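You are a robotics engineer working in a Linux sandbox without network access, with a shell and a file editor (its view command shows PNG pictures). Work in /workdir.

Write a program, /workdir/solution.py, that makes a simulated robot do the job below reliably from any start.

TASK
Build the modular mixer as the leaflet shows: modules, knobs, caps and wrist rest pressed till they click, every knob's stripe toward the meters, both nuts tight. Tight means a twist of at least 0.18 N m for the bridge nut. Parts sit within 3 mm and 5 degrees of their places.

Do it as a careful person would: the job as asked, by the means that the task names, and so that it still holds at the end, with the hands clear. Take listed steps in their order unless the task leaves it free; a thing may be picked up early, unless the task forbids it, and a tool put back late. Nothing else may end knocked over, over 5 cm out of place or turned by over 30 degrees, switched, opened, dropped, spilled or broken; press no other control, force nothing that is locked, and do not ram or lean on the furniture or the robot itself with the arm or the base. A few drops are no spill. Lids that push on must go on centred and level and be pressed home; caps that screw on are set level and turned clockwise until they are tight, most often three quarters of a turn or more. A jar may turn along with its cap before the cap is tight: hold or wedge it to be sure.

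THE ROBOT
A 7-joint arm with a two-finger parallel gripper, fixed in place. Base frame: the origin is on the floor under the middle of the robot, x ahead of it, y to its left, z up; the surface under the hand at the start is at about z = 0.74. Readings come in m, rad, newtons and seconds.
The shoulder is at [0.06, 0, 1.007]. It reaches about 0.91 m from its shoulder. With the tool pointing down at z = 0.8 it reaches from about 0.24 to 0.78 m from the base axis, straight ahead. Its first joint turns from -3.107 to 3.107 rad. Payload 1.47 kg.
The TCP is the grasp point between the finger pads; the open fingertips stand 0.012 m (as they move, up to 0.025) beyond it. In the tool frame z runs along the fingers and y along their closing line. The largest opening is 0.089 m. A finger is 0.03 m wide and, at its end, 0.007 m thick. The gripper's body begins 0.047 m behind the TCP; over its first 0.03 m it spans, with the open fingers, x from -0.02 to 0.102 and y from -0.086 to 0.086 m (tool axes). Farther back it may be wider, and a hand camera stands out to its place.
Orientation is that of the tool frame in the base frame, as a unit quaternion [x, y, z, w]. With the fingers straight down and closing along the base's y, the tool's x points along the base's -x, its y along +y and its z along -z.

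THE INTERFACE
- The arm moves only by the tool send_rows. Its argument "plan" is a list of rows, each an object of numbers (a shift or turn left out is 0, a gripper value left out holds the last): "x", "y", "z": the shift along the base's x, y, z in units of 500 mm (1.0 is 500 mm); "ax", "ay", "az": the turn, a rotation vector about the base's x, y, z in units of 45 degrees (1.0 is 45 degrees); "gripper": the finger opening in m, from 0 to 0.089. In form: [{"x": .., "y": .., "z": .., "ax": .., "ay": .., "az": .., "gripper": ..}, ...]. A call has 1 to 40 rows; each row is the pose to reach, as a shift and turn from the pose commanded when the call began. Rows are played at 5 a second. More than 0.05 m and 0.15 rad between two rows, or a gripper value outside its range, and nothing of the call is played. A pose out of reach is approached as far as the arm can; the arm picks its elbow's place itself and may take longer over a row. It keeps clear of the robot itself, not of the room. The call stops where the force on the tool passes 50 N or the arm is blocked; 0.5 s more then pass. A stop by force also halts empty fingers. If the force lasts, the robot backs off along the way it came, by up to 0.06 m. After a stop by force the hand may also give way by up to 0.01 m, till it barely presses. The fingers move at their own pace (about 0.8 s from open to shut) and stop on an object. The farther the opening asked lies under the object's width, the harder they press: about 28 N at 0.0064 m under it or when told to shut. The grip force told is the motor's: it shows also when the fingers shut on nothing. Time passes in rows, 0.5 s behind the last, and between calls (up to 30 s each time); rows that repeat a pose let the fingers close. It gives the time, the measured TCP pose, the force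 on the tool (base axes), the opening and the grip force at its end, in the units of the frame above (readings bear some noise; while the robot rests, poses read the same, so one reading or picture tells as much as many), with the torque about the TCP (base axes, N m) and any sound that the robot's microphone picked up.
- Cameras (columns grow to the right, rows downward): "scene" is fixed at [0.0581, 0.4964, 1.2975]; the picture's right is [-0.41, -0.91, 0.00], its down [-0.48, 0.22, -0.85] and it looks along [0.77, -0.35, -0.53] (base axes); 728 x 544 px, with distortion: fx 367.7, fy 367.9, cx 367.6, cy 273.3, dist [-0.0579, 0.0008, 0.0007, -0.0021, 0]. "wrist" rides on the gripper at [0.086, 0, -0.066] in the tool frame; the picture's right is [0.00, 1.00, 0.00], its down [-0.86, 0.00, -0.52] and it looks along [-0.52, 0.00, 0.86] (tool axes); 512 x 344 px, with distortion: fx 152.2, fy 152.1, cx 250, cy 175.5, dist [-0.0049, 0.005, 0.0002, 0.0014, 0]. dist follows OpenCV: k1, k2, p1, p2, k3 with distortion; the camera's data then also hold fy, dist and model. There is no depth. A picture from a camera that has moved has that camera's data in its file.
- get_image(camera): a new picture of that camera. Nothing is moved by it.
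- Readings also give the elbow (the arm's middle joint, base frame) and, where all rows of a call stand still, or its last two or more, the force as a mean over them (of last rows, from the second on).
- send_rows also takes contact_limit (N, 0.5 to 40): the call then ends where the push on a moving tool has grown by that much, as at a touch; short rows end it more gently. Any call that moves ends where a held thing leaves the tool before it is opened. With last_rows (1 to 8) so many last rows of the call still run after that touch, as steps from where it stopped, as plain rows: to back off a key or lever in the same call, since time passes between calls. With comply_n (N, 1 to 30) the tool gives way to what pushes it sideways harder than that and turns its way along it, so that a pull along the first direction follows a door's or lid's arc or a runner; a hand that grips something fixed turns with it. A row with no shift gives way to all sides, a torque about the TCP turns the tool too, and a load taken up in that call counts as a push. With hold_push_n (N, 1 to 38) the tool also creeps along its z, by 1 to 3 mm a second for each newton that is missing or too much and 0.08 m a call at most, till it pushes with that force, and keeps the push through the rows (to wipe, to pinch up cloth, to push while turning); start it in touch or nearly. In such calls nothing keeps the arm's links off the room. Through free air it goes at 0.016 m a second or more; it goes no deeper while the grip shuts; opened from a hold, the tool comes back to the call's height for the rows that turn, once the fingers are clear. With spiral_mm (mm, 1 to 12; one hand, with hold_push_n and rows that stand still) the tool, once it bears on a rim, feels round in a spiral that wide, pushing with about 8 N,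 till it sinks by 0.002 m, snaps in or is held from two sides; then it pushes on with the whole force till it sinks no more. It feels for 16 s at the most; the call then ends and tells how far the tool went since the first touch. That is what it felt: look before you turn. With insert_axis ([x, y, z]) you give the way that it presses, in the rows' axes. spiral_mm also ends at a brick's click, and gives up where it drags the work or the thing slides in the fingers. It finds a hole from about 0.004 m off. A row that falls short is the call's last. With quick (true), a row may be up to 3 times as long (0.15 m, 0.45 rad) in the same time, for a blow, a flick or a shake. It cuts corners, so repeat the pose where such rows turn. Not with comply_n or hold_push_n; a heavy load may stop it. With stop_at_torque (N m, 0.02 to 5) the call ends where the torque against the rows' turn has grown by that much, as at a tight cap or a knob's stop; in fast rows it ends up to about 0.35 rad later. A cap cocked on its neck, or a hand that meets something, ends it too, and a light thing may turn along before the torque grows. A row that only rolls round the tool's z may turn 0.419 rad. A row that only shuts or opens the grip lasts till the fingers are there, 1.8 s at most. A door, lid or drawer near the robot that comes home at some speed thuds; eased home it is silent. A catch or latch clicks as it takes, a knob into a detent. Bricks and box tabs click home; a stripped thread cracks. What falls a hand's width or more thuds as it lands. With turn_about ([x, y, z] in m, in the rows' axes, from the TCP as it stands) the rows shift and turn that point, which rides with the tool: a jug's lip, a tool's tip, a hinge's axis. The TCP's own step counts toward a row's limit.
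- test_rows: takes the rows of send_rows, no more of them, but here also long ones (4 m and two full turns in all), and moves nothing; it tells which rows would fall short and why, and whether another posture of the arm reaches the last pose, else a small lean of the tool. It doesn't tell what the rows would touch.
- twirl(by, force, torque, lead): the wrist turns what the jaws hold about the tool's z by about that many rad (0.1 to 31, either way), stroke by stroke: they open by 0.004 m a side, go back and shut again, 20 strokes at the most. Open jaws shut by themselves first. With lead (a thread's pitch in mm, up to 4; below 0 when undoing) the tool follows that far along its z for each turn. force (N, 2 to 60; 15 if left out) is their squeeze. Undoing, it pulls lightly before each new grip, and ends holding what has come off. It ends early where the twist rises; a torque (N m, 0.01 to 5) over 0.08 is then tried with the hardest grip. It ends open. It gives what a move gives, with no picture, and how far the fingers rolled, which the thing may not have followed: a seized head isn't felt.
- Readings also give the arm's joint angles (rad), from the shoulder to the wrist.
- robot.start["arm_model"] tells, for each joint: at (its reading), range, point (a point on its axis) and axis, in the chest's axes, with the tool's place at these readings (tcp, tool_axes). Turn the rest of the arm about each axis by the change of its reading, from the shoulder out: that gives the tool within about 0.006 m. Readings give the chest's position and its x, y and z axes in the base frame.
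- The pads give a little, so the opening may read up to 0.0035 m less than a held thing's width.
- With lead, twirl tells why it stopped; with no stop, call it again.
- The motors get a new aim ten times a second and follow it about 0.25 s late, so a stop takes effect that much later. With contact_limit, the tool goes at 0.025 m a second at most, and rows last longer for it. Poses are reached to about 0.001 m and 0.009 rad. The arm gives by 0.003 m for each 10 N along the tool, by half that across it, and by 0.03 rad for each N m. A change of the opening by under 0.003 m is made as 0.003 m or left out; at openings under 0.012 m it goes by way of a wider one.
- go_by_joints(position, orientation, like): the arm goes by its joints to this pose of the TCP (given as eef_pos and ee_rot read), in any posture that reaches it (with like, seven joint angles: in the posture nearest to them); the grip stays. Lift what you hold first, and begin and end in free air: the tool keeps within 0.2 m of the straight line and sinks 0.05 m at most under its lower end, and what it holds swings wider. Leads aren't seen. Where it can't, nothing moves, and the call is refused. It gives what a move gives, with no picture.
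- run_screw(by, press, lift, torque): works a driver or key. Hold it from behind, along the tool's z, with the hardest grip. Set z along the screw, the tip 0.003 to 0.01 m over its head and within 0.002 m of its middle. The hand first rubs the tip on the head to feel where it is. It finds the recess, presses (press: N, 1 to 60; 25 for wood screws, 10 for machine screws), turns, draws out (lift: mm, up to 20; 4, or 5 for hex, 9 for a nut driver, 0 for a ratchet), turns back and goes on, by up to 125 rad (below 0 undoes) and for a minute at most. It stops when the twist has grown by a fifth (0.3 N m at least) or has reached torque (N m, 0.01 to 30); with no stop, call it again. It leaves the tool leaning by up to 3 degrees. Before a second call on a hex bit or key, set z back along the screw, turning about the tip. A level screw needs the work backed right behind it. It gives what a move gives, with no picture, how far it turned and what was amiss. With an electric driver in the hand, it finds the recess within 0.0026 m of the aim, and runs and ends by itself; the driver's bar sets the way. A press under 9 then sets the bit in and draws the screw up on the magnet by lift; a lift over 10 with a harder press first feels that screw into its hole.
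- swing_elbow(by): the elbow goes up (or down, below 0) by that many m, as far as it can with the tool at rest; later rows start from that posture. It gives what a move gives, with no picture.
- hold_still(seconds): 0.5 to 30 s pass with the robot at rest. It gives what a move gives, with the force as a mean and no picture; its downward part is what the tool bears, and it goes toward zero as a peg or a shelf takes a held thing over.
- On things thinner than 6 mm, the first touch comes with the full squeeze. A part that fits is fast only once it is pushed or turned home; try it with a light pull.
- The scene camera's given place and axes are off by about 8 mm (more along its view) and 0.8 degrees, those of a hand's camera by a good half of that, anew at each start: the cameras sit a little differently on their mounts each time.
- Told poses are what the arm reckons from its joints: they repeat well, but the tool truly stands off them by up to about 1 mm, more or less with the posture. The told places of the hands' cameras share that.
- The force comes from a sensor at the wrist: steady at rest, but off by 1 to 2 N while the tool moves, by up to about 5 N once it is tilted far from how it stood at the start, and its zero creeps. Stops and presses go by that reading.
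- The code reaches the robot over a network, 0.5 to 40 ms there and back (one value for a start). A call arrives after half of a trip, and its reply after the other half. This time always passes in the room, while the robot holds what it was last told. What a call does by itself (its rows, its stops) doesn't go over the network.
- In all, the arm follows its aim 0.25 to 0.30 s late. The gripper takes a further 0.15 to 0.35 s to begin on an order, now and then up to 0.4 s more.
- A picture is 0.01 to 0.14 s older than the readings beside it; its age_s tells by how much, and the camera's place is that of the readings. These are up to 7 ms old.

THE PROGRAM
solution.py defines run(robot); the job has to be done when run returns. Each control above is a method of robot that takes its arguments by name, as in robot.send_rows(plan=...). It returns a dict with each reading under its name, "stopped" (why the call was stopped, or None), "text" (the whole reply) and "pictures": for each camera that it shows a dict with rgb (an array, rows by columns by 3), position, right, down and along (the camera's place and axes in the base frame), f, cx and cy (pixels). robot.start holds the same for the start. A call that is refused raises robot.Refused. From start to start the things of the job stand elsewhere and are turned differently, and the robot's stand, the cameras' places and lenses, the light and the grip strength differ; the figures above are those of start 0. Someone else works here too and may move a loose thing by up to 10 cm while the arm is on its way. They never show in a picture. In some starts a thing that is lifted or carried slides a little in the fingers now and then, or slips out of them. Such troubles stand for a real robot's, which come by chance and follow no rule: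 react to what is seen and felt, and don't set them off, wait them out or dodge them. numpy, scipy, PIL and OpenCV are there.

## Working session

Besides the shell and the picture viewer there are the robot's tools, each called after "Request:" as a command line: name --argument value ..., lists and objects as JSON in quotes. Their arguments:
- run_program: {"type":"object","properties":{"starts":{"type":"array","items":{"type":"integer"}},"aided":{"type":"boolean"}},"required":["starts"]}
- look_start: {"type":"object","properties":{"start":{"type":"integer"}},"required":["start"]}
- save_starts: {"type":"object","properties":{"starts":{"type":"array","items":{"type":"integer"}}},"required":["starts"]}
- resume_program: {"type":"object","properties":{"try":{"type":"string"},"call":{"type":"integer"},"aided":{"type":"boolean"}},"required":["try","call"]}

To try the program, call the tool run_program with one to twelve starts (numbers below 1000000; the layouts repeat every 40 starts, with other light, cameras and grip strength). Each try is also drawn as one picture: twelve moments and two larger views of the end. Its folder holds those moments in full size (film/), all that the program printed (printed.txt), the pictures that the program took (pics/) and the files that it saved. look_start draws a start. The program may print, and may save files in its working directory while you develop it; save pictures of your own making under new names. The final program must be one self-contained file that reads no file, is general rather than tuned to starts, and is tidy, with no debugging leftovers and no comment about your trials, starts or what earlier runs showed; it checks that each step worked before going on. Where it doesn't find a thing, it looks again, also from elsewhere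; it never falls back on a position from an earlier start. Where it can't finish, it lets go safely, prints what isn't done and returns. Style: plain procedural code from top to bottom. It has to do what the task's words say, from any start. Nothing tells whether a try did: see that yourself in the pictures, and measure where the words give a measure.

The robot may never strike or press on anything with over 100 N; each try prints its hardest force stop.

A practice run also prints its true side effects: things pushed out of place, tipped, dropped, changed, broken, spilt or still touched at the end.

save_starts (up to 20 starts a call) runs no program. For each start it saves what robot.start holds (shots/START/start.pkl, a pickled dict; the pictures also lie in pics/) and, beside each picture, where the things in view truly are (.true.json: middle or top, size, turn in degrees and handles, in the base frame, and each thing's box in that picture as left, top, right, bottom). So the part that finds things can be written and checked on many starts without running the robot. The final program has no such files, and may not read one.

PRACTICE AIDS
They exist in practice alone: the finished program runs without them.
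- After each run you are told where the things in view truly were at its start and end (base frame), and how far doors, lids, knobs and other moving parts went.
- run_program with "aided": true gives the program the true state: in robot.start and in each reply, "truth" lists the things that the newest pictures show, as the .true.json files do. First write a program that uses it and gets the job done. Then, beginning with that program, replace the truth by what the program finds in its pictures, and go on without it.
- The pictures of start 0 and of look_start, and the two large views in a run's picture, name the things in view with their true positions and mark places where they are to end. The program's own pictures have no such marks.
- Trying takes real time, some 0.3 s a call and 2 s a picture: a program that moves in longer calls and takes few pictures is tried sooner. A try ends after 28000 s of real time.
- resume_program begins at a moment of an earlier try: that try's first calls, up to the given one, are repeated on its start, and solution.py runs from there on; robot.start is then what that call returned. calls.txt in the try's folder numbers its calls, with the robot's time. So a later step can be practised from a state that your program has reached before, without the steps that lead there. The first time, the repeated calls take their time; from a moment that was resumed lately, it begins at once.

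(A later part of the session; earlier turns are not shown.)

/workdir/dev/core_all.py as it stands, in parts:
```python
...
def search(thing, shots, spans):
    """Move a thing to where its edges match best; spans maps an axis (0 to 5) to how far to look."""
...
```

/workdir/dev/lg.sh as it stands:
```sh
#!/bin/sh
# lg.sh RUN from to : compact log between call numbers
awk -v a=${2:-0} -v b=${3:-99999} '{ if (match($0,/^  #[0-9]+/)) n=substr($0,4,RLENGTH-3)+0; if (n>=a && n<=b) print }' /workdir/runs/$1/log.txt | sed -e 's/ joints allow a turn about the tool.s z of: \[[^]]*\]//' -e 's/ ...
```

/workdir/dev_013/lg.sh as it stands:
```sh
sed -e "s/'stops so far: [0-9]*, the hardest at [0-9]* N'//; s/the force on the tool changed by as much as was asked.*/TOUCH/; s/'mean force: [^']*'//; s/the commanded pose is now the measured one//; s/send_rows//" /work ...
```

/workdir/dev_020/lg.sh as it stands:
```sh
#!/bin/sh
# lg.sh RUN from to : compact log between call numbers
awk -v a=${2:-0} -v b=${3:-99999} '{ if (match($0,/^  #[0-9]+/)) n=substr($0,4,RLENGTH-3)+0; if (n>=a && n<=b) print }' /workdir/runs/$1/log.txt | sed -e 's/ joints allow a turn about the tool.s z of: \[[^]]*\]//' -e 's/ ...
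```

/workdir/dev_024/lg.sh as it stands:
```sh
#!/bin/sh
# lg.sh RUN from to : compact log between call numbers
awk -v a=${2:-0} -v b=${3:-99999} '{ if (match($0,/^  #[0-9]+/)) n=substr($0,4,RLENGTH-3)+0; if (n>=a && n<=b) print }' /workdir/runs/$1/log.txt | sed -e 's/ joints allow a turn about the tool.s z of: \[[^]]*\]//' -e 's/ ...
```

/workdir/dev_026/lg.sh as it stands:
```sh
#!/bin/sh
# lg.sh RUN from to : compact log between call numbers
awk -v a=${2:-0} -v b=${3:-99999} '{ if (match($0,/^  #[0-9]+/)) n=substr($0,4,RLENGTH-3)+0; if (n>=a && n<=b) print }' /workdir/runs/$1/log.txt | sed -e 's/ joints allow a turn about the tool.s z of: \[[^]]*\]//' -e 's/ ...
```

```bash
cd /workdir; grep -a 'twirl' runs/027_start*/log.txt | sed -e 's/runs.027_start//; s/log.txt: *//; s/{.by[^}]*}//; s/ J[-0-9.,]*//; s/joints allow.*of: \[[^]]*\]//' | cut -c1-330; dev/lg.sh 027_start235 445 462 400
```

```text
224/#485 twirl t1073 p[566.7 -87.9 849.0] F[-0.1 0.1 -0.4] Tz-0.01 w38.4 g0 j7 3.06 j3 -0.8 fingers rolled: 18.85 strokes: 7
224/#486 twirl t1134 p[565.7 -88.0 846.7] F[0.2 0.0 -0.4] Tz-0.01 w38.4 g0 j7 3.05 j3 -0.8 fingers rolled: 15.708 strokes: 6
224/#487 twirl t1169 p[565.9 -87.7 845.9] F[0.3 -0.1 -0.6] Tz-0.01 w38.4 g0 j7 0.61 j3 -0.3 fingers rolled: 3.578 strokes: 4 stopped: the twist at the wrist rose to the torque asked for
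224/#509 twirl t1272 p[581.3 87.8 850.1] F[0.2 -0.1 -0.7] Tz-0.01 w38.8 g0 j7 3.07 j3 -0.7 fingers rolled: 19.024 strokes: 7
224/#510 twirl t1334 p[581.0 87.8 848.0] F[0.0 0.1 -0.6] Tz-0.01 w38.8 g0 j7 3.07 j3 -0.8 fingers rolled: 15.708 strokes: 6
224/#511 twirl t1361 p[582.0 88.1 847.2] F[-0.1 0.1 -0.6] Tz-0.01 w39.4 g0 j7 2.51 j3 -0.6 fingers rolled: 2.653 strokes: 3 stopped: the twist at the wrist rose to the torque asked for
225/#458 twirl t1045 p[592.8 -111.3 849.2] F[-0.2 0.0 0.2] Tz0.03 w38.4 g0 j7 3.07 j3 -0.8 fingers rolled: 19.024 strokes: 7
225/#459 twirl t1106 p[592.6 -111.0 846.9] F[0.0 0.0 0.4] Tz0.02 w38.4 g0 j7 3.06 j3 -0.8 fingers rolled: 15.708 strokes: 6
225/#460 twirl t1140 p[593.4 -111.9 847.0] F[0.2 -0.1 -0.5] Tz0.03 w38.8 g0 j7 0.39 j3 -0.3 fingers rolled: 3.194 strokes: 4 stopped: the twist at the wrist rose to the torque asked for
225/#482 twirl t1194 p[415.3 -108.9 854.5] F[0.0 0.0 -0.3] Tz0.04 w0.0 g23 j7 -0.34 j3 -0.2 heard: thud fingers rolled: 2.793 strokes: 2 stopped: the grip shut on nothing
226/#441 twirl t995 p[394.3 135.9 849.6] F[-0.2 -0.5 -0.7] Tz0.00 w38.4 g0 j7 2.67 j3 0.3 fingers rolled: 18.326 strokes: 7
226/#442 twirl t1057 p[394.6 135.7 846.7] F[-0.2 -0.3 -0.1] Tz-0.01 w38.4 g0 j7 2.65 j3 0.4 fingers rolled: 15.708 strokes: 6
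226/#443 twirl t1092 p[394.5 135.8 845.8] F[0.1 -0.9 -0.4] Tz-0.01 w38.4 g0 j7 -0.45 j3 0.1 fingers rolled: 4.049 strokes: 4 stopped: the twist at the wrist rose to the torque asked for
226/#465 twirl t1198 p[395.9 -40.1 847.2] F[0.6 -0.3 -0.5] Tz0.00 w38.4 g0 j7 2.68 j3 0.3 fingers rolled: 18.326 strokes: 7
226/#466 twirl t1260 p[395.1 -40.3 845.3] F[0.6 -0.8 -0.2] Tz0.00 w38.4 g0 j7 3.06 j3 1.0 fingers rolled: 16.406 strokes: 6
226/#467 twirl t1294 p[395.7 -40.2 845.0] F[0.4 -0.5 -0.6] Tz0.00 w38.4 g0 j7 0.58 j3 0.5 fingers rolled: 3.194 strokes: 4 stopped: the twist at the wrist rose to the torque asked for
227/#504 twirl t1108 p[684.5 -88.5 849.8] F[-0.4 0.3 0.3] Tz-0.01 w38.9 g0 j7 2.81 j3 -0.6 fingers rolled: 18.675 strokes: 7
227/#505 twirl t1170 p[683.7 -88.2 848.3] F[-0.5 0.3 0.1] Tz-0.01 w38.9 g0 j7 2.85 j3 -0.6 fingers rolled: 15.708 strokes: 6
227/#506 twirl t1204 p[684.5 -88.3 847.4] F[-0.4 0.1 0.2] Tz-0.02 w39.7 g0 j7 -0.25 j3 0.0 fingers rolled: 3.613 strokes: 4 stopped: the twist at the wrist rose to the torque asked for
227/#525 twirl t1300 p[684.6 87.5 848.8] F[-0.2 0.0 0.4] Tz-0.01 w39.7 g0 j7 2.79 j3 -0.5 fingers rolled: 18.675 strokes: 7
227/#526 twirl t1361 p[684.9 87.4 846.8] F[-0.2 -0.1 0.3] Tz-0.02 w38.3 g0 j7 2.79 j3 -0.5 fingers rolled: 15.708 strokes: 6
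227/#527 twirl t1394 p[685.0 87.6 845.5] F[-0.2 0.0 0.4] Tz-0.03 w38.3 g0 j7 -0.36 j3 0.1 fingers rolled: 3.63 strokes: 4 stopped: the twist at the wrist rose to the torque asked for
228/#448 twirl t1005 p[685.9 104.1 850.3] F[0.5 0.2 0.5] Tz-0.01 w38.5 g0 j7 2.89 j3 -0.6 fingers rolled: 18.85 strokes: 7
228/#449 twirl t1067 p[687.2 104.5 849.2] F[0.6 0.1 0.2] Tz-0.01 w38.5 g0 j7 2.76 j3 -0.5 fingers rolled: 15.533 strokes: 6
228/#450 twirl t1102 p[687.1 104.5 849.3] F[0.4 0.4 0.5] Tz-0.02 w38.5 g0 j7 -0.42 j3 0.2 fingers rolled: 3.595 strokes: 4 stopped: the twist at the wrist rose to the torque asked for
228/#472 twirl t1206 p[695.5 -70.8 847.8] F[0.5 0.2 0.4] Tz-0.02 w38.5 g0 j7 2.83 j3 -0.6 fingers rolled: 18.675 strokes: 7
228/#473 twirl t1268 p[695.1 -70.9 844.9] F[0.7 0.2 -0.1] Tz-0.03 w38.5 g0 j7 2.84 j3 -0.6 fingers rolled: 15.708 strokes: 6
228/#474 twirl t1301 p[695.4 -71.7 844.9] F[0.8 0.4 -0.3] Tz-0.02 w38.5 g0 j7 -0.43 j3 0.1 fingers rolled: 3.595 strokes: 4 stopped: the twist at the wrist rose to the torque asked for
229/#453 twirl t1014 p[604.0 55.0 850.9] F[0.1 -0.8 -0.1] Tz0.04 w38.3 g0 j7 3.06 j3 -0.5 fingers rolled: 18.85 strokes: 7
229/#454 twirl t1076 p[603.2 55.1 848.0] F[0.2 -0.7 -0.2] Tz0.04 w38.3 g0 j7 3.06 j3 -0.6 fingers rolled: 15.708 strokes: 6
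229/#455 twirl t1110 p[603.3 55.2 847.9] F[0.1 -0.9 -0.1] Tz0.03 w38.3 g0 j7 0.55 j3 -0.1 fingers rolled: 3.194 strokes: 4 stopped: the twist at the wrist rose to the torque asked for
229/#477 twirl t1213 p[645.4 -115.9 848.5] F[-0.2 -0.9 -0.2] Tz0.02 w39.6 g0 j7 2.88 j3 -0.6 fingers rolled: 19.024 strokes: 7
229/#478 twirl t1274 p[644.8 -116.0 845.6] F[-0.1 -0.8 -0.1] Tz0.03 w38.3 g0 j7 2.88 j3 -0.6 fingers rolled: 15.708 strokes: 6
229/#479 twirl t1308 p[644.5 -115.7 845.6] F[0.3 -1.0 0.0] Tz0.03 w38.3 g0 j7 0.41 j3 -0.1 fingers rolled: 3.194 strokes: 4 stopped: the twist at the wrist rose to the torque asked for
230/#475 twirl t1041 p[532.7 70.8 848.0] F[0.2 0.4 -1.4] Tz0.02 w39.6 g0 j7 2.71 j3 -0.2 fingers rolled: 18.85 strokes: 7
230/#476 twirl t1103 p[533.1 70.9 844.8] F[0.0 0.4 -1.3] Tz0.01 w38.4 g0 j7 2.70 j3 -0.2 fingers rolled: 15.708 strokes: 6
230/#477 twirl t1136 p[532.3 70.7 844.4] F[0.0 0.0 -1.5] Tz0.00 w38.4 g0 j7 -0.14 j3 0.1 fingers rolled: 3.176 strokes: 4 stopped: the twist at the wrist rose to the torque asked for
230/#500 twirl t1240 p[528.3 246.2 848.9] F[0.1 0.3 -1.3] Tz0.00 w38.4 g0 j7 2.74 j3 -0.2 fingers rolled: 18.326 strokes: 7
230/#501 twirl t1301 p[529.0 247.1 845.3] F[-0.1 0.7 -1.4] Tz0.01 w38.4 g0 j7 2.74 j3 -0.2 fingers rolled: 15.708 strokes: 6
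230/#502 twirl t1336 p[528.2 246.5 844.7] F[-0.1 0.7 -1.4] Tz0.02 w38.4 g0 j7 -0.17 j3 0.2 fingers rolled: 4.049 strokes: 4 stopped: the twist at the wrist rose to the torque asked for
231/#488 twirl t1127 p[684.6 138.3 848.8] F[-0.3 -0.3 0.3] Tz0.01 w39.3 g0 j7 2.85 j3 -0.5 fingers rolled: 18.675 strokes: 7
231/#489 twirl t1189 p[684.4 138.1 846.5] F[-0.2 -0.1 0.5] Tz0.01 w38.7 g0 j7 2.88 j3 -0.5 fingers rolled: 15.708 strokes: 6
231/#490 twirl t1235 p[684.5 138.3 846.4] F[-0.3 0.1 0.6] Tz0.01 w38.7 g0 j7 -0.63 j3 0.2 fingers rolled: 4.067 strokes: 5 stopped: the twist at the wrist rose to the torque asked for
231/#561 twirl t1441 p[684.3 -38.1 848.6] F[0.0 0.1 0.2] Tz0.02 w38.5 g0 j7 2.74 j3 -0.5 fingers rolled: 18.85 strokes: 7
231/#562 twirl t1504 p[685.0 -38.3 846.2] F[-0.1 0.3 0.4] Tz0.00 w38.5 g0 j7 2.75 j3 -0.5 fingers rolled: 15.708 strokes: 6
231/#563 twirl t1537 p[684.9 -38.4 846.5] F[-0.3 0.6 0.4] Tz0.00 w38.5 g0 j7 0.22 j3 -0.0 fingers rolled: 3.176 strokes: 4 stopped: the twist at the wrist rose to the torque asked for
232/#496 twirl t1117 p[535.4 138.2 850.3] F[0.0 0.0 -0.5] Tz-0.03 w38.4 g0 j7 2.74 j3 -0.2 fingers rolled: 18.5 strokes: 7
232/#497 twirl t1178 p[534.1 138.3 847.6] F[0.2 0.1 -0.4] Tz-0.02 w38.4 g0 j7 2.76 j3 -0.2 fingers rolled: 15.708 strokes: 6
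232/#498 twirl t1212 p[534.9 138.1 847.7] F[0.0 0.0 -0.5] Tz-0.03 w38.4 g0 j7 -0.65 j3 0.2 fingers rolled: 3.63 strokes: 4 stopped: the twist at the wrist rose to the torque asked for
232/#540 twirl t1360 p[534.5 -38.4 848.7] F[0.1 0.0 -0.4] Tz-0.03 w39.2 g0 j7 3.06 j3 -1.2 fingers rolled: 18.85 strokes: 7
232/#541 twirl t1421 p[534.4 -38.4 846.6] F[-0.1 0.4 -0.2] Tz-0.04 w39.2 g0 j7 3.06 j3 -1.2 fingers rolled: 15.708 strokes: 6
232/#542 twirl t1467 p[534.7 -38.1 846.1] F[0.1 0.1 -0.4] Tz-0.04 w39.6 g0 j7 -0.03 j3 -0.4 fingers rolled: 4.485 strokes: 6 stopped: the twist at the wrist rose to the torque asked for
233/#445 twirl t992 p[657.1 229.3 848.4] F[-2.0 -0.3 0.4] Tz0.01 w38.4 g0 j7 2.75 j3 -0.4 fingers rolled: 18.151 strokes: 7
233/#446 twirl t1054 p[655.9 229.8 846.3] F[-2.1 -1.0 0.3] Tz0.02 w38.4 g0 j7 2.76 j3 -0.4 fingers rolled: 15.708 strokes: 6
233/#447 twirl t1088 p[656.1 228.8 846.3] F[-2.2 -0.5 0.1] Tz0.01 w38.4 g0 j7 0.00 j3 0.1 fingers rolled: 4.067 strokes: 4 stopped: the twist at the wrist rose to the torque asked for
233/#469 twirl t1192 p[481.4 225.2 848.0] F[-1.7 -0.5 0.4] Tz0.02 w39.6 g0 j7 2.77 j3 -0.0 fingers rolled: 18.675 strokes: 7
233/#470 twirl t1254 p[481.5 224.7 846.5] F[-1.7 -0.5 0.3] Tz0.02 w38.4 g0 j7 2.77 j3 -0.1 fingers rolled: 15.708 strokes: 6
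233/#471 twirl t1288 p[481.4 224.6 846.5] F[-1.6 -0.7 0.7] Tz0.01 w38.4 g0 j7 -0.53 j3 0.3 fingers rolled: 3.63 strokes: 4 stopped: the twist at the wrist rose to the torque asked for
234/#509 twirl t1134 p[688.3 87.4 847.2] F[-0.9 0.7 0.0] Tz0.00 w39.5 g0 j7 2.85 j3 -0.6 fingers rolled: 18.85 strokes: 7
234/#510 twirl t1198 p[688.3 87.3 843.8] F[-0.5 0.9 0.1] Tz0.01 w38.4 g0 j7 2.87 j3 -0.5 fingers rolled: 15.708 strokes: 6
234/#511 twirl t1232 p[688.4 87.3 842.1] F[-0.7 0.9 0.1] Tz0.01 w38.4 g0 j7 0.28 j3 0.0 fingers rolled: 3.176 strokes: 4 stopped: the twist at the wrist rose to the torque asked for
234/#542 twirl t1357 p[697.5 -88.7 848.3] F[-0.8 0.5 -0.1] Tz0.01 w38.4 g0 j7 2.80 j3 -0.6 fingers rolled: 18.675 strokes: 7
234/#543 twirl t1420 p[697.5 -88.7 845.7] F[-1.3 0.1 -0.1] Tz0.01 w38.4 g0 j7 2.81 j3 -0.6 fingers rolled: 15.708 strokes: 6
234/#544 twirl t1454 p[697.1 -88.9 845.2] F[-1.2 0.1 0.5] Tz0.01 w38.4 g0 j7 -0.35 j3 0.1 fingers rolled: 3.578 strokes: 4 stopped: the twist at the wrist rose to the torque asked for
235/#456 twirl t988 p[385.7 583.9 853.7] F[-0.2 -0.2 -0.1] Tz0.01 w0.0 g23 j7 -0.15 j3 0.5 fingers rolled: 2.793 strokes: 2 stopped: the grip shut on nothing
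235/#495 twirl t1139 p[509.0 461.1 848.2] F[-0.3 0.2 0.1] Tz0.00 w38.4 g0 j7 2.71 j3 -0.2 fingers rolled: 18.5 strokes: 7
235/#496 twirl t1201 p[509.2 461.3 845.2] F[-0.2 -0.1 0.1] Tz0.00 w38.4 g0 j7 2.87 j3 -0.3 fingers rolled: 15.882 strokes: 6
235/#497 twirl t1236 p[509.6 461.3 844.8] F[-0.3 -0.1 0.0] Tz-0.01 w38.4 g0 j7 -0.50 j3 0.4 fingers rolled: 3.595 strokes: 4 stopped: the twist at the wrist rose to the torque asked for
#445 2 t949 p[295.9 192.0 806.3] F[-0.1 -0.2 -0.3] Tz0.01 w38.0 g0
#446 3 t950 p[295.4 192.4 793.8] F[-0.1 0.0 -0.1] Tz0.01 w38.0 g0
#447 6{cl6} t952 p[295.6 191.9 771.2] F[-0.1 0.0 -0.1] Tz0.02 w38.0 g0
#448 3 t954 p[295.5 191.9 771.2] F[-0.3 0.0 -0.2] Tz0.01 w25.2 g28
#449 26 t960 p[384.5 583.8 868.9] F[-0.3 0.0 -0.7] Tz0.00 w25.2 g28
frame @450 0.73 (0.4 0.0 0.0|0.1 -0.0 -0.0) ERR[-0.4 0.5 -0.5|0.2] tilt 0 mixe
grip @450 nut19.gold 0.79 change (1.0 -0.1 -0.3|-0.0 1.9 0.2) 
#451 2 t962 p[385.0 584.6 862.8] F[-0.1 -0.2 -0.3] Tz0.00 w25.2 g28
#452 2 t964 p[383.9 582.9 860.3] F[-0.1 0.0 -0.6] Tz0.01 w25.2 g28
#453 2 t965 p[385.0 583.9 860.4] F[-0.1 0.0 -0.6] Tz0.01 w25.2 g28
#454 2 t966 p[385.2 584.0 860.1] F[-0.1 -0.1 -0.6] Tz0.01 w25.2 g28
lined True (0.3 0.0 14.4|0.1 0.3 -0.2)
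#455 10{cl3} t967 p[384.6 584.5 853.5] F[-0.2 0.8 -1.7] Tz0.00 w25.2 g28 stopped in row 5: TOUCH
above 7.8
FEED nut19.gold True
#456 twirl{'by': 20, 'force': 15, 'torque': 0.28, 'lead': 1.0} t988 p[385.7 583.9 853.7] F[-0.2 -0.2 -0.1] Tz0.01 w0.0 g23 fingers rolled: 2.793 strokes: 2 stopped: the grip shut on nothing
#457 2 t989 p[385.5 583.6 884.6] F[-0.2 -0.1 -0.3] Tz0.02 w0.0 g23
#458 2 t990 p[385.5 583.5 884.5] F[-0.1 -0.1 -0.2] Tz0.02 w0.0 g23
#459 2 t991 p[384.6 584.0 884.0] F[-0.1 0.0 -0.1] Tz0.02 w0.0 g23
#460 9{cl3} t993 p[385.1 584.0 854.0] F[-0.2 0.0 -0.3] Tz0.01 w0.0 g23
#461 6{hp4} t995 p[385.0 584.4 850.7] F[-1.0 -1.8 4.5] Tz0.02 w0.0 g22
#462 2 t996 p[385.1 584.2 877.4] F[-0.1 -0.1 -0.3] Tz0.01 w0.0 g23
tamp nut19.gold -5.1
ADVANCE nut19.gold tries 1 call 462
```

```bash
cd /workdir; dev/lg.sh 027_start225 462 482 260; dev/lg.sh 027_start231 488 540 220 | grep -v '^frame'
```

```text
#462 2 t1142 p[593.1 -111.2 876.8] F[-0.2 -0.1 0.1] Tz0.02 w38.8 g0
#463 2 t1143 p[591.7 -110.6 876.9] F[-0.4 0.1 -0.2] Tz0.02 w0.0 g23
#464 7{cl3} t1145 p[591.8 -110.2 857.2] F[-0.8 0.4 0.9] Tz0.02 w0.0 g22 stopped in row 7: TOUCH
#465 6{hp4} t1147 p[592.2 -110.3 857.1] F[-2.3 0.7 3.8] Tz0.01 w0.0 g22
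#466 2 t1148 p[592.4 -110.3 885.4] F[0.1 -0.4 -0.1] Tz0.02 w0.0 g22
tamp nut19.gold 1.3
ADVANCE nut20.gold tries 0 call 466
#467 17 t1154 p[567.4 -341.0 816.6] F[-0.2 -0.1 0.0] Tz0.03 w88.7 g0
confirm @468 nut20.gold True 0.86 (587.3 -380.7 740.0|-0.0 -0.0 -0.0) moved 0.0 
inspect nut20.gold (587.3 -380.7 740.0|-0.0 -0.0 -0.0) 
PLAN nut20.gold cost 0.00 w26 tilt 0 spin -0.2 seat (87.5 106.5 75.0|-150.0 0.0 0.0) 0.6s
#469 8 t1157 p[587.1 -380.9 803.5] F[-0.2 -0.1 -0.1] Tz0.03 w72.8 g0
confirm @470 nut20.gold True 0.92 (587.6 -380.7 740.0|-0.0 -0.0 -0.0) moved 0.3 
#471 2 t1158 p[587.2 -380.8 803.9] F[-0.3 -0.1 0.1] Tz0.02 w38.1 g0
#472 3 t1160 p[586.6 -380.9 793.2] F[-0.1 -0.1 0.2] Tz0.02 w38.1 g0
#473 6{cl6} t1161 p[586.9 -380.8 771.5] F[0.2 0.2 0.1] Tz0.03 w38.1 g0
#474 3 t1163 p[586.9 -380.8 771.4] F[-0.1 0.2 0.1] Tz0.03 w25.5 g28
#475 22 t1168 p[416.6 -109.4 868.9] F[0.3 0.0 -0.5] Tz0.02 w25.5 g28
frame @476 0.73 (0.1 0.8 -0.0|-0.1 0.0 0.0) ERR[0.8 -0.2 -0.5|-0.4] tilt 0 mixe
grip @476 nut20.gold 0.83 change (1.2 0.2 -0.9|-0.0 1.5 0.0) 
#477 2 t1169 p[416.3 -109.8 859.3] F[-0.2 -0.4 -0.5] Tz0.03 w25.5 g28
#478 2 t1170 p[416.3 -109.9 859.2] F[0.1 0.0 -0.4] Tz0.03 w25.5 g28
#479 2 t1171 p[416.0 -109.7 859.7] F[-0.1 -0.2 -0.5] Tz0.03 w25.5 g28
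#480 2 t1172 p[416.2 -109.8 859.7] F[-0.2 -0.1 -0.5] Tz0.03 w25.5 g28
lined True (-0.1 0.2 14.5|0.0 -0.1 0.3)
#481 10{cl3} t1174 p[417.0 -110.2 853.0] F[2.9 -1.3 -4.0] Tz0.02 w25.5 g28 stopped in row 5: TOUCH
above 7.8
FEED nut20.gold True
#482 twirl{'by': 20, 'force': 15, 'torque': 0.28, 'lead': 1.0} t1194 p[415.3 -108.9 854.5] F[0.0 0.0 -0.3] Tz0.04 w0.0 g23 heard: thud fingers rolled: 2.793 strokes: 2 stopped: the grip shut on nothing
#488 twirl{'by': 20, 'force': 15, 'torque': 0.28, 'lead': 1.0} t1127 p[684.6 138.3 848.8] F[-0.3 -0.3 0.3] Tz0.01 w39.3 g0 fingers rolled: 18.675 strokes: 7
#489 twirl{'by': 20, 'force': 15, 'torque': 0.28, 'lead': 1.0} t1189 p[684.4 138.1 846.5] F[-0.2 -0.1 0.5] Tz0.01 w38.7 g0 fingers rolled: 15.708 strokes: 6
#490 twirl{'by': 20, 'force': 15, 'torque': 0.28, 'lead': 1.0} t1235 p[684.5 138.3 846.4] F[-0.3 0.1 0.6] Tz0.01 w38.7 g0 fingers rolled: 4.067 strokes: 5 stopped: the twist at the wrist rose to the torque asked for
#491 2 t1236 p[684.8 138.5 876.6] F[0.0 -0.3 0.3] Tz0.01 w38.7 g0
#492 2 t1237 p[684.7 138.4 876.1] F[-0.1 -0.2 0.3] Tz0.01 w38.7 g0
#493 2 t1238 p[684.7 138.4 876.1] F[-0.1 -0.3 0.6] Tz0.00 w0.0 g22
#494 7{cl3} t1240 p[684.7 138.2 856.8] F[-0.6 -0.2 1.3] Tz0.01 w0.0 g22 stopped in row 7: TOUCH
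#495 6{hp4} t1242 p[684.8 138.2 856.7] F[-1.6 -0.4 3.8] Tz0.00 w0.0 g23
#496 2 t1243 p[684.8 138.5 885.0] F[-0.2 0.0 0.4] Tz0.00 w0.0 g22
tamp nut19.gold 0.8
ADVANCE nut20.gold tries 0 call 496
#497 33 t1252 p[651.6 -417.6 807.2] F[-0.2 -0.1 0.6] Tz0.01 w88.7 g0
confirm @498 nut20.gold True 0.94 (707.0 -417.0 740.0|-0.0 0.0 0.0) moved 0.0 
inspect nut20.gold (707.0 -417.0 740.0|-0.0 0.0 0.0) 
PLAN nut20.gold cost 0.30 w26 tilt 24 spin 0.2 land (544.0 -304.0 740.0|-0.0 0.0 0.0) side [ 0.  0. -1.] 1.2s
#499 10 t1256 p[697.4 -413.2 806.1] F[-0.3 0.1 0.4] Tz0.02 w72.7 g0
confirm @500 nut20.gold True 0.83 (707.3 -416.8 740.0|0.0 0.0 0.0) moved 0.3 
#501 2 t1258 p[697.3 -413.5 806.3] F[-0.1 0.0 0.4] Tz0.02 w38.0 g0
#502 3 t1260 p[697.9 -413.2 793.2] F[-0.2 0.0 0.4] Tz0.01 w38.0 g0
#503 6{cl6} t1261 p[698.4 -413.0 771.8] F[0.0 -0.1 0.4] Tz0.01 w38.0 g0
#504 3 t1263 p[698.4 -413.0 772.0] F[0.0 0.0 0.8] Tz0.00 w26.0 g28
#505 15 t1265 p[626.0 -362.7 784.7] F[-0.4 0.1 0.0] Tz0.01 w0.0 g23 stopped in row 7: the held thing left the tool; 
#506 4 t1266 p[626.2 -362.3 834.6] F[0.0 0.1 0.2] Tz0.00 w0.0 g23
LOSE nut20.gold (635.4 -365.2 802.6|0.0 0.1 0.2) call 506 by ['build', 'advance', 'put_down', 'still_held']
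#507 3 t1268 p[626.2 -362.3 834.7] F[-0.1 0.1 0.2] Tz0.00 w34.0 g0
#508 3 t1269 p[625.7 -362.5 884.8] F[0.0 0.1 0.6] Tz0.01 w34.0 g0
RECOVER ['nut20.gold'] call 508
#509 21 t1274 p[634.2 -370.6 900.6] F[-0.4 0.2 0.6] Tz0.00 w88.7 g0
#511 22 t1280 p[630.6 -362.3 900.2] F[-0.3 -0.1 0.3] Tz0.02 w88.7 g0
#513 22 t1285 p[639.1 -363.1 900.3] F[0.0 0.2 0.4] Tz0.01 w88.7 g0
FOUND 1s mount (-1.0 -4.0 -7.1|0.1 0.1 0.2) missing []
nut20.gold (675.0 -386.8 740.0|-0.0 0.0 0.0) 
#515 15 t1290 p[669.1 -342.5 817.1] F[0.1 -0.1 0.5] Tz0.00 w88.7 g0
confirm @516 nut20.gold True 0.87 (674.7 -386.4 740.0|-0.0 0.0 -0.0) moved 0.0 
inspect nut20.gold (674.7 -386.4 740.0|-0.0 0.0 -0.0) 
ADVANCE nut20.gold tries 2 call 516
#517 6 t1292 p[671.0 -342.1 818.3] F[0.0 0.0 0.2] Tz0.01 w88.7 g0
confirm @518 nut20.gold True 0.88 (674.9 -386.3 740.0|-0.0 0.0 0.0) moved 0.0 
inspect nut20.gold (674.9 -386.3 740.0|-0.0 0.0 0.0) 
PLAN nut20.gold cost 0.02 w26 tilt 12 spin 0.2 land (544.0 -304.0 740.0|-0.0 0.0 0.0) side [ 0.  0. -1.] 1.1s
#519 14 t1298 p[670.2 -385.5 805.7] F[0.1 0.2 0.3] Tz0.00 w72.7 g0
confirm @520 nut20.gold True 0.90 (674.9 -386.9 740.0|-0.0 0.0 -0.0) moved 0.7 
#521 2 t1300 p[670.2 -385.4 805.8] F[0.0 0.0 0.3] Tz0.01 w38.0 g0
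#522 3 t1301 p[670.2 -385.7 793.0] F[-0.1 0.0 0.7] Tz0.00 w38.0 g0
#523 6{cl6} t1302 p[670.7 -386.1 770.0] F[-0.2 0.0 0.4] Tz0.02 w38.0 g0
#524 3 t1304 p[670.7 -386.1 770.0] F[-0.2 0.2 0.6] Tz0.01 w25.5 g28
#525 13 t1307 p[540.3 -303.2 788.3] F[-0.1 0.0 -0.4] Tz0.01 w25.5 g28
#526 12{cl3} t1310 p[540.2 -302.9 769.9] F[0.3 -0.1 2.6] Tz0.01 w25.5 g28
#527 3 t1312 p[539.6 -302.7 768.5] F[-0.2 0.2 0.5] Tz0.01 w34.8 g0
#528 4 t1313 p[539.6 -302.8 808.3] F[-0.1 0.1 0.3] Tz0.01 w34.8 g0
ADVANCE nut20.gold tries 3 call 528
#529 7 t1316 p[501.0 -288.1 818.9] F[0.0 0.0 0.3] Tz0.02 w88.7 g0
confirm @530 nut20.gold True 0.89 (543.7 -304.2 740.0|0.0 0.0 -0.0) moved 0.0 
inspect nut20.gold (543.7 -304.2 740.0|0.0 0.0 -0.0) 
PLAN nut20.gold cost 0.00 w26 tilt 0 spin 0.2 seat (87.5 106.5 75.0|120.0 0.0 0.0) 0.6s
#531 8 t1320 p[543.2 -304.8 805.4] F[-0.1 0.1 0.4] Tz0.01 w72.7 g0
confirm @532 nut20.gold True 0.89 (544.2 -304.1 740.0|-0.0 -0.0 -0.0) moved 0.5 
#533 2 t1322 p[543.2 -304.9 805.5] F[-0.2 0.1 0.3] Tz0.01 w37.5 g0
#534 3 t1323 p[543.1 -304.5 792.5] F[-0.2 0.0 0.2] Tz0.01 w37.5 g0
#535 6{cl6} t1325 p[543.4 -304.6 770.8] F[0.0 0.1 0.3] Tz0.01 w37.5 g0
#536 3 t1326 p[543.4 -304.5 770.7] F[-0.3 0.2 0.3] Tz0.00 w25.5 g27
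#537 21 t1328 p[587.5 -248.6 783.2] F[0.0 0.2 0.2] Tz0.01 w0.0 g22 stopped in row 6: the held thing left the tool; 
#538 4 t1330 p[587.9 -248.7 833.5] F[-0.2 0.1 0.2] Tz0.00 w0.0 g23
LOSE nut20.gold (588.6 -248.4 802.8|7.2 -0.0 0.1) call 538 by ['advance', 'mount', 'line_up', 'still_held']
#539 3 t1331 p[587.9 -248.7 833.4] F[-0.2 0.2 0.3] Tz0.01 w34.0 g0
#540 3 t1332 p[587.4 -248.9 883.7] F[-0.2 0.3 0.4] Tz0.01 w34.0 g0
lined False 
RECOVER ['nut20.gold'] call 540
```

```bash
cd /workdir; cat > dev/nuts.py <<'E'
import re,sys,glob
for f in sorted(sum((glob.glob('/workdir/runs/%s_start*/log.txt'%r) for r in sys.argv[1:]),[])):
    L=open(f,errors='ignore').read().split('\n')
    for i,l in enumerate(L):
        if l.startswith('FEED nut'):
            j=max(k for k in range(i) if L[k].startswith('lined'))
            g=[x for x in L[j-12:j] if x.startswith('grip')][-1:]
            mv=[x for x in L[j:i] if x.startswith('  #')]
            ab=[x.split()[-1] for x in L[j:i] if 'above' in x]
            tw=next((x for x in L[i:i+3] if 'twirl' in x),'')
            P=lambda x: [float(v) for v in re.search(r'p\[([^\]]*)\]',x).group(1).split()]
            p0=P([x for x in L[:j] if x.startswith('  #')][-1]); p1=P(mv[0])
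            print(f.split('/')[3][:3]+f.split('/')[3][9:], L[j][11:], 'ab',*ab, re.search(r'F\[[^\]]*\]',mv[0]).group(0), 'd%.1f,%.1f'%(p1[0]-p0[0],p1[1]-p0[1]), re.search(r'row \d+',mv[0]).group(0) if 'row' in mv[0] else '-', 'g',g[0].split('change ')[1].split('|')[0][1:] if g else '', 'LOST' if 'nothing' in tw else '' if tw else 'NOTW')
E
python3 dev/nuts.py 027 020 019 018 | cut -c1-130
```

```text
018141 (-0.4 0.0 13.9|0.1 0.0 0.2) ab 6.5 F[0.9 0.5 1.5] d0.9,-0.5 row 6 g 0.2 0.2 -0.2 
018141 (0.2 0.2 13.5|-0.0 -0.3 0.1) ab 6.2 F[0.3 1.4 0.8] d0.5,0.4 row 7 g 1.2 -0.5 -0.0 LOST
018141 (-0.3 -0.2 13.6|0.1 -0.2 0.1) ab 10.8 10.6 6.4 F[-0.7 1.0 1.1] d0.6,0.7 row 5 g 0.7 0.2 -0.2 
018142 (0.3 0.1 14.2|0.1 -0.1 0.0) ab 6.6 F[-0.1 0.4 -0.1] d-0.1,0.5 row 6 g -0.5 -0.1 -0.1 
018142 (0.2 -0.0 13.6|-0.1 -0.1 0.1) ab 10.6 10.6 6.5 F[-0.5 0.5 0.2] d0.1,-0.2 row 4 g 0.4 -0.2 -0.4 
018143 (-0.3 0.4 13.9|0.1 -0.2 0.1) ab 7.2 F[0.6 0.5 0.6] d1.3,-0.7 row 6 g 0.5 0.1 -0.5 
018143 (0.0 -0.2 14.7|0.2 0.2 0.1) ab 6.9 F[0.6 1.3 1.0] d-0.2,0.7 row 6 g 0.7 0.1 -0.3 
018144 (0.3 -0.4 14.3|0.1 -0.2 0.1) ab 9.4 6.2 F[0.9 -0.4 -0.4] d-0.3,-0.9 row 5 g -0.1 0.1 -0.2 
018144 (-0.3 -0.2 13.8|-0.0 -0.0 -0.1) ab 10.8 10.8 6.2 F[1.0 0.2 0.2] d-0.2,-0.2 row 4 g 1.2 -0.1 -0.4 
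018145 (-0.0 0.3 13.5|-0.0 -0.0 -0.0) ab 7.0 F[-0.2 0.0 0.7] d0.6,-0.3 row 6 g 0.5 0.1 -0.2 
018145 (0.1 -0.4 13.9|0.0 -0.0 -0.1) ab 11.3 10.5 7.1 F[-0.3 0.1 0.4] d0.3,0.2 row 4 g 0.1 0.2 -0.8 
018147 (-0.8 0.5 13.6|0.1 -0.1 0.1) ab 10.7 10.4 6.2 F[0.2 0.2 -0.5] d0.9,0.1 row 5 g -0.2 0.4 -0.0 
018147 (-0.3 0.0 12.2|0.1 -0.4 0.3) ab 5.0 F[0.2 0.8 -0.3] d0.2,0.1 row 6 g -2.5 0.4 -0.1 LOST
018148 (0.5 0.4 13.4|-0.3 -0.2 -0.3) ab 10.6 10.5 5.9 F[-0.4 -0.3 0.1] d0.3,0.0 row 4 g 0.3 0.0 -0.3 
018148 (0.1 -0.2 14.3|0.0 0.1 -0.0) ab 10.8 10.6 6.5 F[0.2 0.0 0.0] d0.2,0.1 row 5 g 0.5 0.0 -0.4 
018149 (-0.3 -0.1 14.3|-0.0 0.2 0.2) ab 10.7 10.7 6.3 F[0.3 -0.2 0.5] d0.3,1.3 row 5 g -0.1 0.1 -0.0 
018149 (-0.3 0.1 14.0|0.1 0.0 -0.2) ab 6.9 F[0.6 0.0 0.2] d0.5,0.3 row 5 g 0.3 0.1 -0.4 
018150 (-0.2 -0.3 13.6|-0.3 0.0 0.2) ab 9.4 6.3 F[0.3 1.1 0.3] d0.2,1.0 row 5 g -0.1 -0.1 -0.3 
018150 (-0.3 0.2 13.7|-0.1 -0.0 -0.2) ab 6.5 F[1.1 1.5 0.3] d0.1,-0.2 row 6 g 0.6 -0.2 -0.4 
01835 (-0.8 0.1 14.9|0.0 -0.0 -0.1) ab 11.8 7.5 F[0.2 -0.2 0.2] d0.4,0.6 row 4 g 1.5 0.2 0.4 
01835 (-0.3 -0.4 13.9|0.1 -0.2 -0.1) ab 6.3 F[-0.1 0.1 0.4] d-0.1,1.0 row 6 g -0.2 0.3 -0.3 
019140 (0.3 0.3 14.0|0.2 0.3 0.3) ab 9.2 6.3 F[-0.3 -0.4 -0.6] d-0.7,0.0 row 4 g -0.2 0.1 -0.2 
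019140 (-0.4 0.1 13.4|-0.2 -0.3 -0.1) ab 9.2 9.4 -0.5 F[-0.3 0.0 0.3] d0.4,-0.6 row 5 g 0.3 -0.0 0.7 
019141 (-1.0 -0.3 13.5|0.1 0.1 -0.1) ab 6.8 F[0.5 0.5 1.2] d1.3,0.5 row 6 g 0.8 0.3 -0.5 
019141 (-0.1 -0.2 14.4|-0.4 -0.2 -0.1) ab 7.1 F[0.0 3.9 0.9] d0.5,1.0 row 6 g 1.2 0.3 -0.5 
019146 (0.8 0.0 13.8|-0.1 0.3 -0.0) ab 7.1 F[0.3 -0.1 0.8] d-0.7,-0.1 row 6 g -0.5 0.1 -0.2 
019146 (0.2 0.0 13.4|0.2 -0.3 -0.0) ab 9.5 6.5 F[-0.2 -0.1 0.2] d-0.3,-0.2 row 5 g -0.2 0.3 -0.4 
019147 (-0.5 0.2 13.9|0.1 0.2 -0.2) ab 6.7 F[0.5 -0.2 -0.2] d0.9,-0.3 row 6 g 0.2 0.4 -0.2 
019147 (0.6 -0.2 12.9|-0.2 0.1 -0.1) ab 6.5 F[-0.2 0.8 -0.5] d-0.4,0.2 row 5 g 0.5 0.2 -0.5 
019162 (-0.1 -0.6 13.3|0.1 -0.5 0.2) ab 6.9 F[0.2 0.2 0.7] d-0.1,0.6 row 6 g 1.1 0.2 -1.0 
019162 (-0.3 0.1 13.9|-0.1 -0.1 -0.1) ab 7.4 F[0.0 -1.3 0.8] d0.2,-1.4 row 5 g 0.4 0.1 -0.8 
019163 (-0.1 0.1 14.7|-0.0 -0.0 -0.0) ab 6.8 F[0.3 -0.7 0.1] d0.1,-0.4 row 6 g 1.5 0.3 -0.8 
019163 (-0.5 0.5 13.6|-0.3 -0.2 0.0) ab 6.7 F[0.7 -0.4 0.2] d0.9,-0.2 row 6 g 0.4 0.3 -0.1 
019165 (0.0 -0.3 14.0|-0.0 0.2 -0.0) ab 6.9 F[0.2 -0.1 0.5] d0.3,-0.3 row 6 g 1.0 0.4 -0.9 
019165 (0.1 -0.2 14.1|-0.0 -0.1 -0.0) ab 7.6 F[0.5 0.1 0.1] d0.4,0.0 row 6 g 1.4 0.3 -0.5 
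019166 (-0.1 0.2 13.9|-0.2 -0.2 -0.2) ab 7.4 F[0.5 -0.7 0.8] d0.3,-0.2 row 5 g 0.1 0.3 -0.3 
019166 (-0.3 0.3 13.1|0.0 0.1 0.1) ab 6.7 F[-0.3 -0.5 0.9] d0.1,0.1 row 5 g 0.4 0.5 -0.3 
019169 (0.5 -0.2 14.2|0.4 -0.3 -0.0) ab 10.1 6.6 F[-0.1 -1.1 0.1] d-0.2,0.0 row 4 g 0.2 0.1 -0.3 
019169 (0.5 -0.1 12.5|-0.0 0.1 0.1) ab 6.8 F[1.1 -0.6 0.2] d-0.3,0.1 row 5 g 0.5 0.1 -0.3 
019174 (0.5 -1.0 13.4|0.1 -0.5 -0.0) ab 10.7 6.7 F[-0.7 0.7 0.1] d-0.5,-0.1 row 4 g 0.9 0.3 -0.8 
019174 (-0.2 0.5 13.7|0.4 -0.2 0.4) ab 11.4 7.2 F[-1.0 0.5 1.4] d0.5,-0.1 row 4 g 1.5 0.3 -1.1 
020160 (0.0 -0.1 13.6|-0.4 -0.1 -0.2) ab 6.8 F[0.3 0.1 0.5] d0.8,-0.5 row 5 g 1.0 0.5 -0.6 
020160 (-0.2 0.2 13.8|0.4 0.3 0.2) ab 7.0 F[0.0 -0.4 0.6] d0.2,-0.6 row 6 g 0.7 0.6 -0.6 
020164 (0.1 0.6 14.1|0.3 -0.0 0.1) ab 11.1 7.6 F[-1.0 0.1 1.5] d0.6,-0.1 row 4 g 1.9 -0.1 -1.0 
020164 (-0.1 0.1 12.6|0.0 0.0 -0.0) ab 7.5 F[-1.1 0.2 2.8] d0.8,1.0 row 5 g 1.6 -0.1 -1.0 
020179 (0.4 -0.4 13.7|-0.0 0.1 -0.1) ab 6.7 F[0.1 0.9 0.8] d-0.7,0.0 row 6 g 0.7 0.2 -0.3 
020179 (-0.2 0.8 14.2|0.0 0.1 0.3) ab 10.7 6.7 F[0.4 0.4 1.0] d0.5,0.0 row 5 g 0.9 0.3 -0.3 
020191 (-0.1 -0.4 13.7|-0.1 0.3 -0.3) ab 6.8 F[0.3 0.3 -1.4] d0.0,0.9 row 5 g 0.1 -0.1 -0.6 
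020191 (0.0 -0.2 14.1|-0.1 -0.0 -0.0) ab 6.7 F[-0.6 0.3 0.6] d-0.7,0.1 row 7 g -0.0 -0.4 -0.6 
020192 (0.2 0.1 12.8|-0.3 -0.1 -0.0) ab 7.4 F[0.0 -0.8 1.1] d0.5,0.2 row 5 g 1.2 0.3 -0.8 
020192 (0.2 0.3 13.6|0.2 -0.1 -0.2) ab 6.8 F[0.1 -1.5 0.3] d0.0,-0.8 row 6 g 0.9 0.3 -0.6 
020193 (0.0 0.0 13.4|0.1 0.2 0.0) ab 6.5 F[1.5 1.8 -0.3] d0.4,0.4 row 6 g 0.4 0.3 -0.3 
020193 (-0.3 -0.1 14.0|0.0 -0.0 0.0) ab 7.2 F[-0.5 1.1 0.4] d0.2,0.9 row 6 g 1.9 0.3 -0.9 
020194 (-0.3 -0.3 14.0|0.0 0.1 0.2) ab 7.6 F[-0.5 0.6 0.4] d0.5,0.4 row 5 g 1.4 0.0 -0.8 
020194 (0.2 0.1 13.5|0.1 0.0 -0.1) ab 7.1 F[-0.7 0.6 0.1] d-0.1,-0.5 row 5 g 0.8 -0.0 -0.8 
020196 (0.1 -0.6 14.0|0.0 -0.1 -0.1) ab 7.3 F[0.1 0.5 -0.1] d0.4,0.9 row 6 g 0.6 -0.1 -0.6 
020196 (-0.4 -0.4 13.7|-0.3 -0.3 -0.3) ab 7.3 F[0.1 0.3 0.0] d0.3,-0.3 row 6 g -0.0 0.0 -0.2 
020197 (0.9 -0.8 13.9|0.4 -0.5 -0.2) ab 6.7 F[0.0 -0.3 0.4] d-0.6,0.1 row 6 g 1.0 -0.6 -0.7 
020197 (-0.2 -0.3 14.2|-0.4 0.3 -0.1) ab 6.5 F[-0.6 0.3 0.6] d-0.2,0.3 row 6 g 0.4 -0.5 -0.6 
020198 (0.7 -0.1 13.7|-0.1 -0.1 -0.3) ab 7.0 F[-0.1 -0.4 0.1] d-0.3,-1.1 row 6 g 0.5 0.0 -0.4 
020198 (0.4 -0.1 13.7|-0.2 0.0 0.1) ab 6.9 F[-0.1 0.1 -0.4] d-0.1,0.2 row 5 g 1.0 -0.0 -0.5 
020199 (-0.2 0.3 13.9|0.0 -0.0 0.1) ab 6.9 F[-0.3 -0.9 -0.1] d0.1,-0.4 row 6 g 0.1 0.3 -0.6 
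020199 (-0.1 -0.3 14.5|-0.3 -0.1 -0.3) ab 6.7 F[-0.4 -0.7 0.3] d-0.1,0.4 row 6 g 0.5 0.5 -0.2 
027224 (0.3 -0.3 14.1|-0.4 0.3 -0.0) ab 7.0 F[-0.2 -0.1 0.1] d-0.1,-0.4 row 6 g 0.1 0.3 -0.3 
027224 (0.1 0.1 14.2|0.0 -0.1 -0.2) ab 7.1 F[0.7 0.5 0.1] d0.6,0.6 row 6 g 0.9 0.2 -0.7 
027225 (0.3 -0.1 13.7|0.3 0.0 -0.1) ab 7.3 F[0.1 -0.4 0.6] d0.4,-0.5 row 6 g 0.5 0.1 -0.8 
027225 (-0.1 0.2 14.5|0.0 -0.1 0.3) ab 7.8 F[2.9 -1.3 -4.0] d0.8,-0.4 row 5 g 1.2 0.2 -0.9 LOST
027226 (-0.7 -0.2 14.1|0.1 -0.2 0.2) ab 9.8 6.5 F[-0.6 -0.1 -0.2] d0.1,0.8 row 4 g -0.4 0.0 -0.5 
027226 (-0.3 -0.0 14.2|-0.0 -0.6 -0.2) ab 7.2 F[0.4 -0.6 0.1] d0.1,-0.3 row 6 g 0.2 0.1 -0.2 
027227 (0.1 0.5 13.9|0.3 0.1 -0.3) ab 6.9 F[-0.4 -0.5 0.7] d0.8,-0.9 row 6 g 0.2 0.1 -0.5 
027227 (-0.2 0.0 13.8|-0.0 -0.0 -0.2) ab 7.3 F[-0.2 0.4 0.7] d0.3,0.6 row 6 g 1.3 -0.0 -1.0 
027228 (-0.3 0.4 13.7|0.2 -0.1 0.2) ab 7.6 F[0.2 0.1 0.9] d0.8,0.3 row 5 g 1.2 -0.0 -0.8 
027228 (0.8 0.1 13.5|-0.1 -0.2 -0.2) ab 7.1 F[0.8 0.0 0.1] d0.1,-1.5 row 5 g 1.1 0.2 -0.7 
027229 (0.2 -0.0 14.2|0.1 -0.1 0.1) ab 9.3 6.4 F[0.1 -0.4 -0.4] d-0.3,-0.2 row 5 g -0.1 0.4 -0.1 
027229 (-0.0 0.4 14.2|-0.0 0.1 0.2) ab 6.6 F[0.2 -1.3 -0.2] d-0.2,-0.9 row 6 g -0.2 0.3 -0.3 
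027230 (0.0 0.7 13.8|0.1 0.0 0.0) ab 11.4 7.3 F[0.6 1.1 -1.3] d0.3,0.2 row 4 g 2.3 0.4 -1.2 
027230 (-0.1 -0.0 12.8|0.1 -0.0 -0.3) ab 11.7 7.5 F[0.0 0.1 -1.4] d0.2,0.3 row 3 g 1.9 0.6 -0.9 
027231 (0.6 -0.1 14.2|-0.1 0.3 -0.0) ab 7.1 F[0.0 -0.7 1.0] d-0.5,-0.5 row 6 g 0.8 -0.1 -0.4 
027231 (0.0 -0.2 13.1|-0.2 -0.0 -0.0) ab 7.1 F[-0.3 0.1 0.3] d0.0,0.1 row 5 g 0.5 0.0 -0.4 
027232 (-0.5 -0.2 14.0|-0.1 -0.2 0.1) ab 6.4 F[0.0 -0.2 0.1] d0.3,0.7 row 6 g 0.6 0.1 -0.0 
027232 (0.1 -0.0 14.4|0.0 0.4 -0.4) ab 7.0 F[0.0 -0.4 -0.3] d0.4,-0.8 row 6 g 1.0 0.2 -0.8 
027233 (0.3 -0.0 13.2|-0.1 -0.0 0.2) ab 6.6 F[-2.1 -0.6 1.1] d0.2,-0.1 row 5 g 0.6 0.5 -0.7 
027233 (0.1 -0.2 13.3|0.1 0.3 -0.1) ab 7.3 F[-1.4 -0.3 0.6] d-0.7,0.2 row 5 g 1.1 0.5 -0.3 
027234 (-0.5 0.0 14.4|0.4 0.0 0.0) ab 6.8 F[-0.7 0.6 -0.5] d0.8,-0.1 row 6 g 0.5 0.3 -0.7 
027234 (-0.3 0.2 13.8|-0.1 -0.1 0.1) ab 6.7 F[-1.0 -1.1 -0.1] d0.2,-1.4 row 6 g 0.5 0.3 -0.3 
027235 (0.3 0.0 14.4|0.1 0.3 -0.2) ab 7.8 F[-0.2 0.8 -1.7] d-0.6,0.5 row 5 g 1.0 -0.1 -0.3 LOST
027235 (0.0 -0.2 14.4|-0.1 -0.0 0.0) ab 6.9 F[-0.1 0.1 0.3] d0.0,0.3 row 6 g -0.0 -0.0 -0.6 
```

```bash
cd /workdir
tail -n +440 runs/027_start235/calls.txt | head -22 | cut -c1-150; tail -n +476 runs/027_start225/calls.txt | head -10 | cut -c1-150
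cat > dev/x_nut_head.py <<'E'
import numpy as np, cv2
def show(tag, r):
    ex=[l[:110] for l in r['text'].split('\n') if any(w in l for w in ('heard','stopped','strokes','rolled'))]
    print(tag, 'p', np.round(np.array(r['eef_pos'])*1e3,1), 'F', np.round(r['wrist_force'],1), 'T', np.round(r['ft_torque'],2), 'w%.1f'%(r['width']*1e3), *ex)
    return r
def pic(robot, name):
    cv2.imwrite(name+'.png', np.uint8(robot.get_image(camera='wrist')['pictures']['wrist']['rgb'])[..., ::-1])
def rows(robot, tag, z=0, az=0, n=3, x=0, y=0, **k):
    g = {'gripper': k.pop('gripper')} if 'gripper' in k else {}
    return show(tag, robot.send_rows(plan=[dict(x=x/500*min(1,(i+1)/n), y=y/500*min(1,(i+1)/n), z=z/500*min(1,(i+1)/n), az=az/(np.pi/4)*min(1,(i+1)/n), **g) for i in range(n+2)], **k))
E
cat dev/x_nut_head.py - > solution.py <<'E'
def run(robot):
    show('start', robot.start)
    show('still', robot.hold_still(seconds=1))
    pic(robot, 'a')
    for i in range(8):
        rows(robot, 'turn%d'%i, az=-0.35, z=-0.055)
    pic(robot, 'b')
    rows(robot, 'open', gripper=0.034)
    pic(robot, 'c')
    show('still', robot.hold_still(seconds=1))
    pic(robot, 'd')
E
```

```text
440 936.0 s send_rows
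441 942.5 s send_rows
442 942.5 s get_image
443 947.5 s send_rows
444 947.5 s get_image
445 949.2 s send_rows
446 950.4 s send_rows
447 952.2 s send_rows
448 953.9 s send_rows
449 959.8 s send_rows
450 959.8 s get_image
451 961.9 s send_rows
452 963.6 s send_rows
453 964.6 s send_rows
454 965.5 s send_rows
455 967.0 s send_rows
456 987.9 s twirl
457 989.0 s send_rows
458 989.9 s send_rows
459 990.9 s send_rows
460 993.2 s send_rows
461 995.0 s send_rows
476 1168.0 s get_image
477 1169.2 s send_rows
478 1170.1 s send_rows
479 1171.1 s send_rows
480 1172.0 s send_rows
481 1173.5 s send_rows
482 1194.1 s twirl
483 1195.0 s send_rows
484 1195.9 s send_rows
485 1196.8 s send_rows
```

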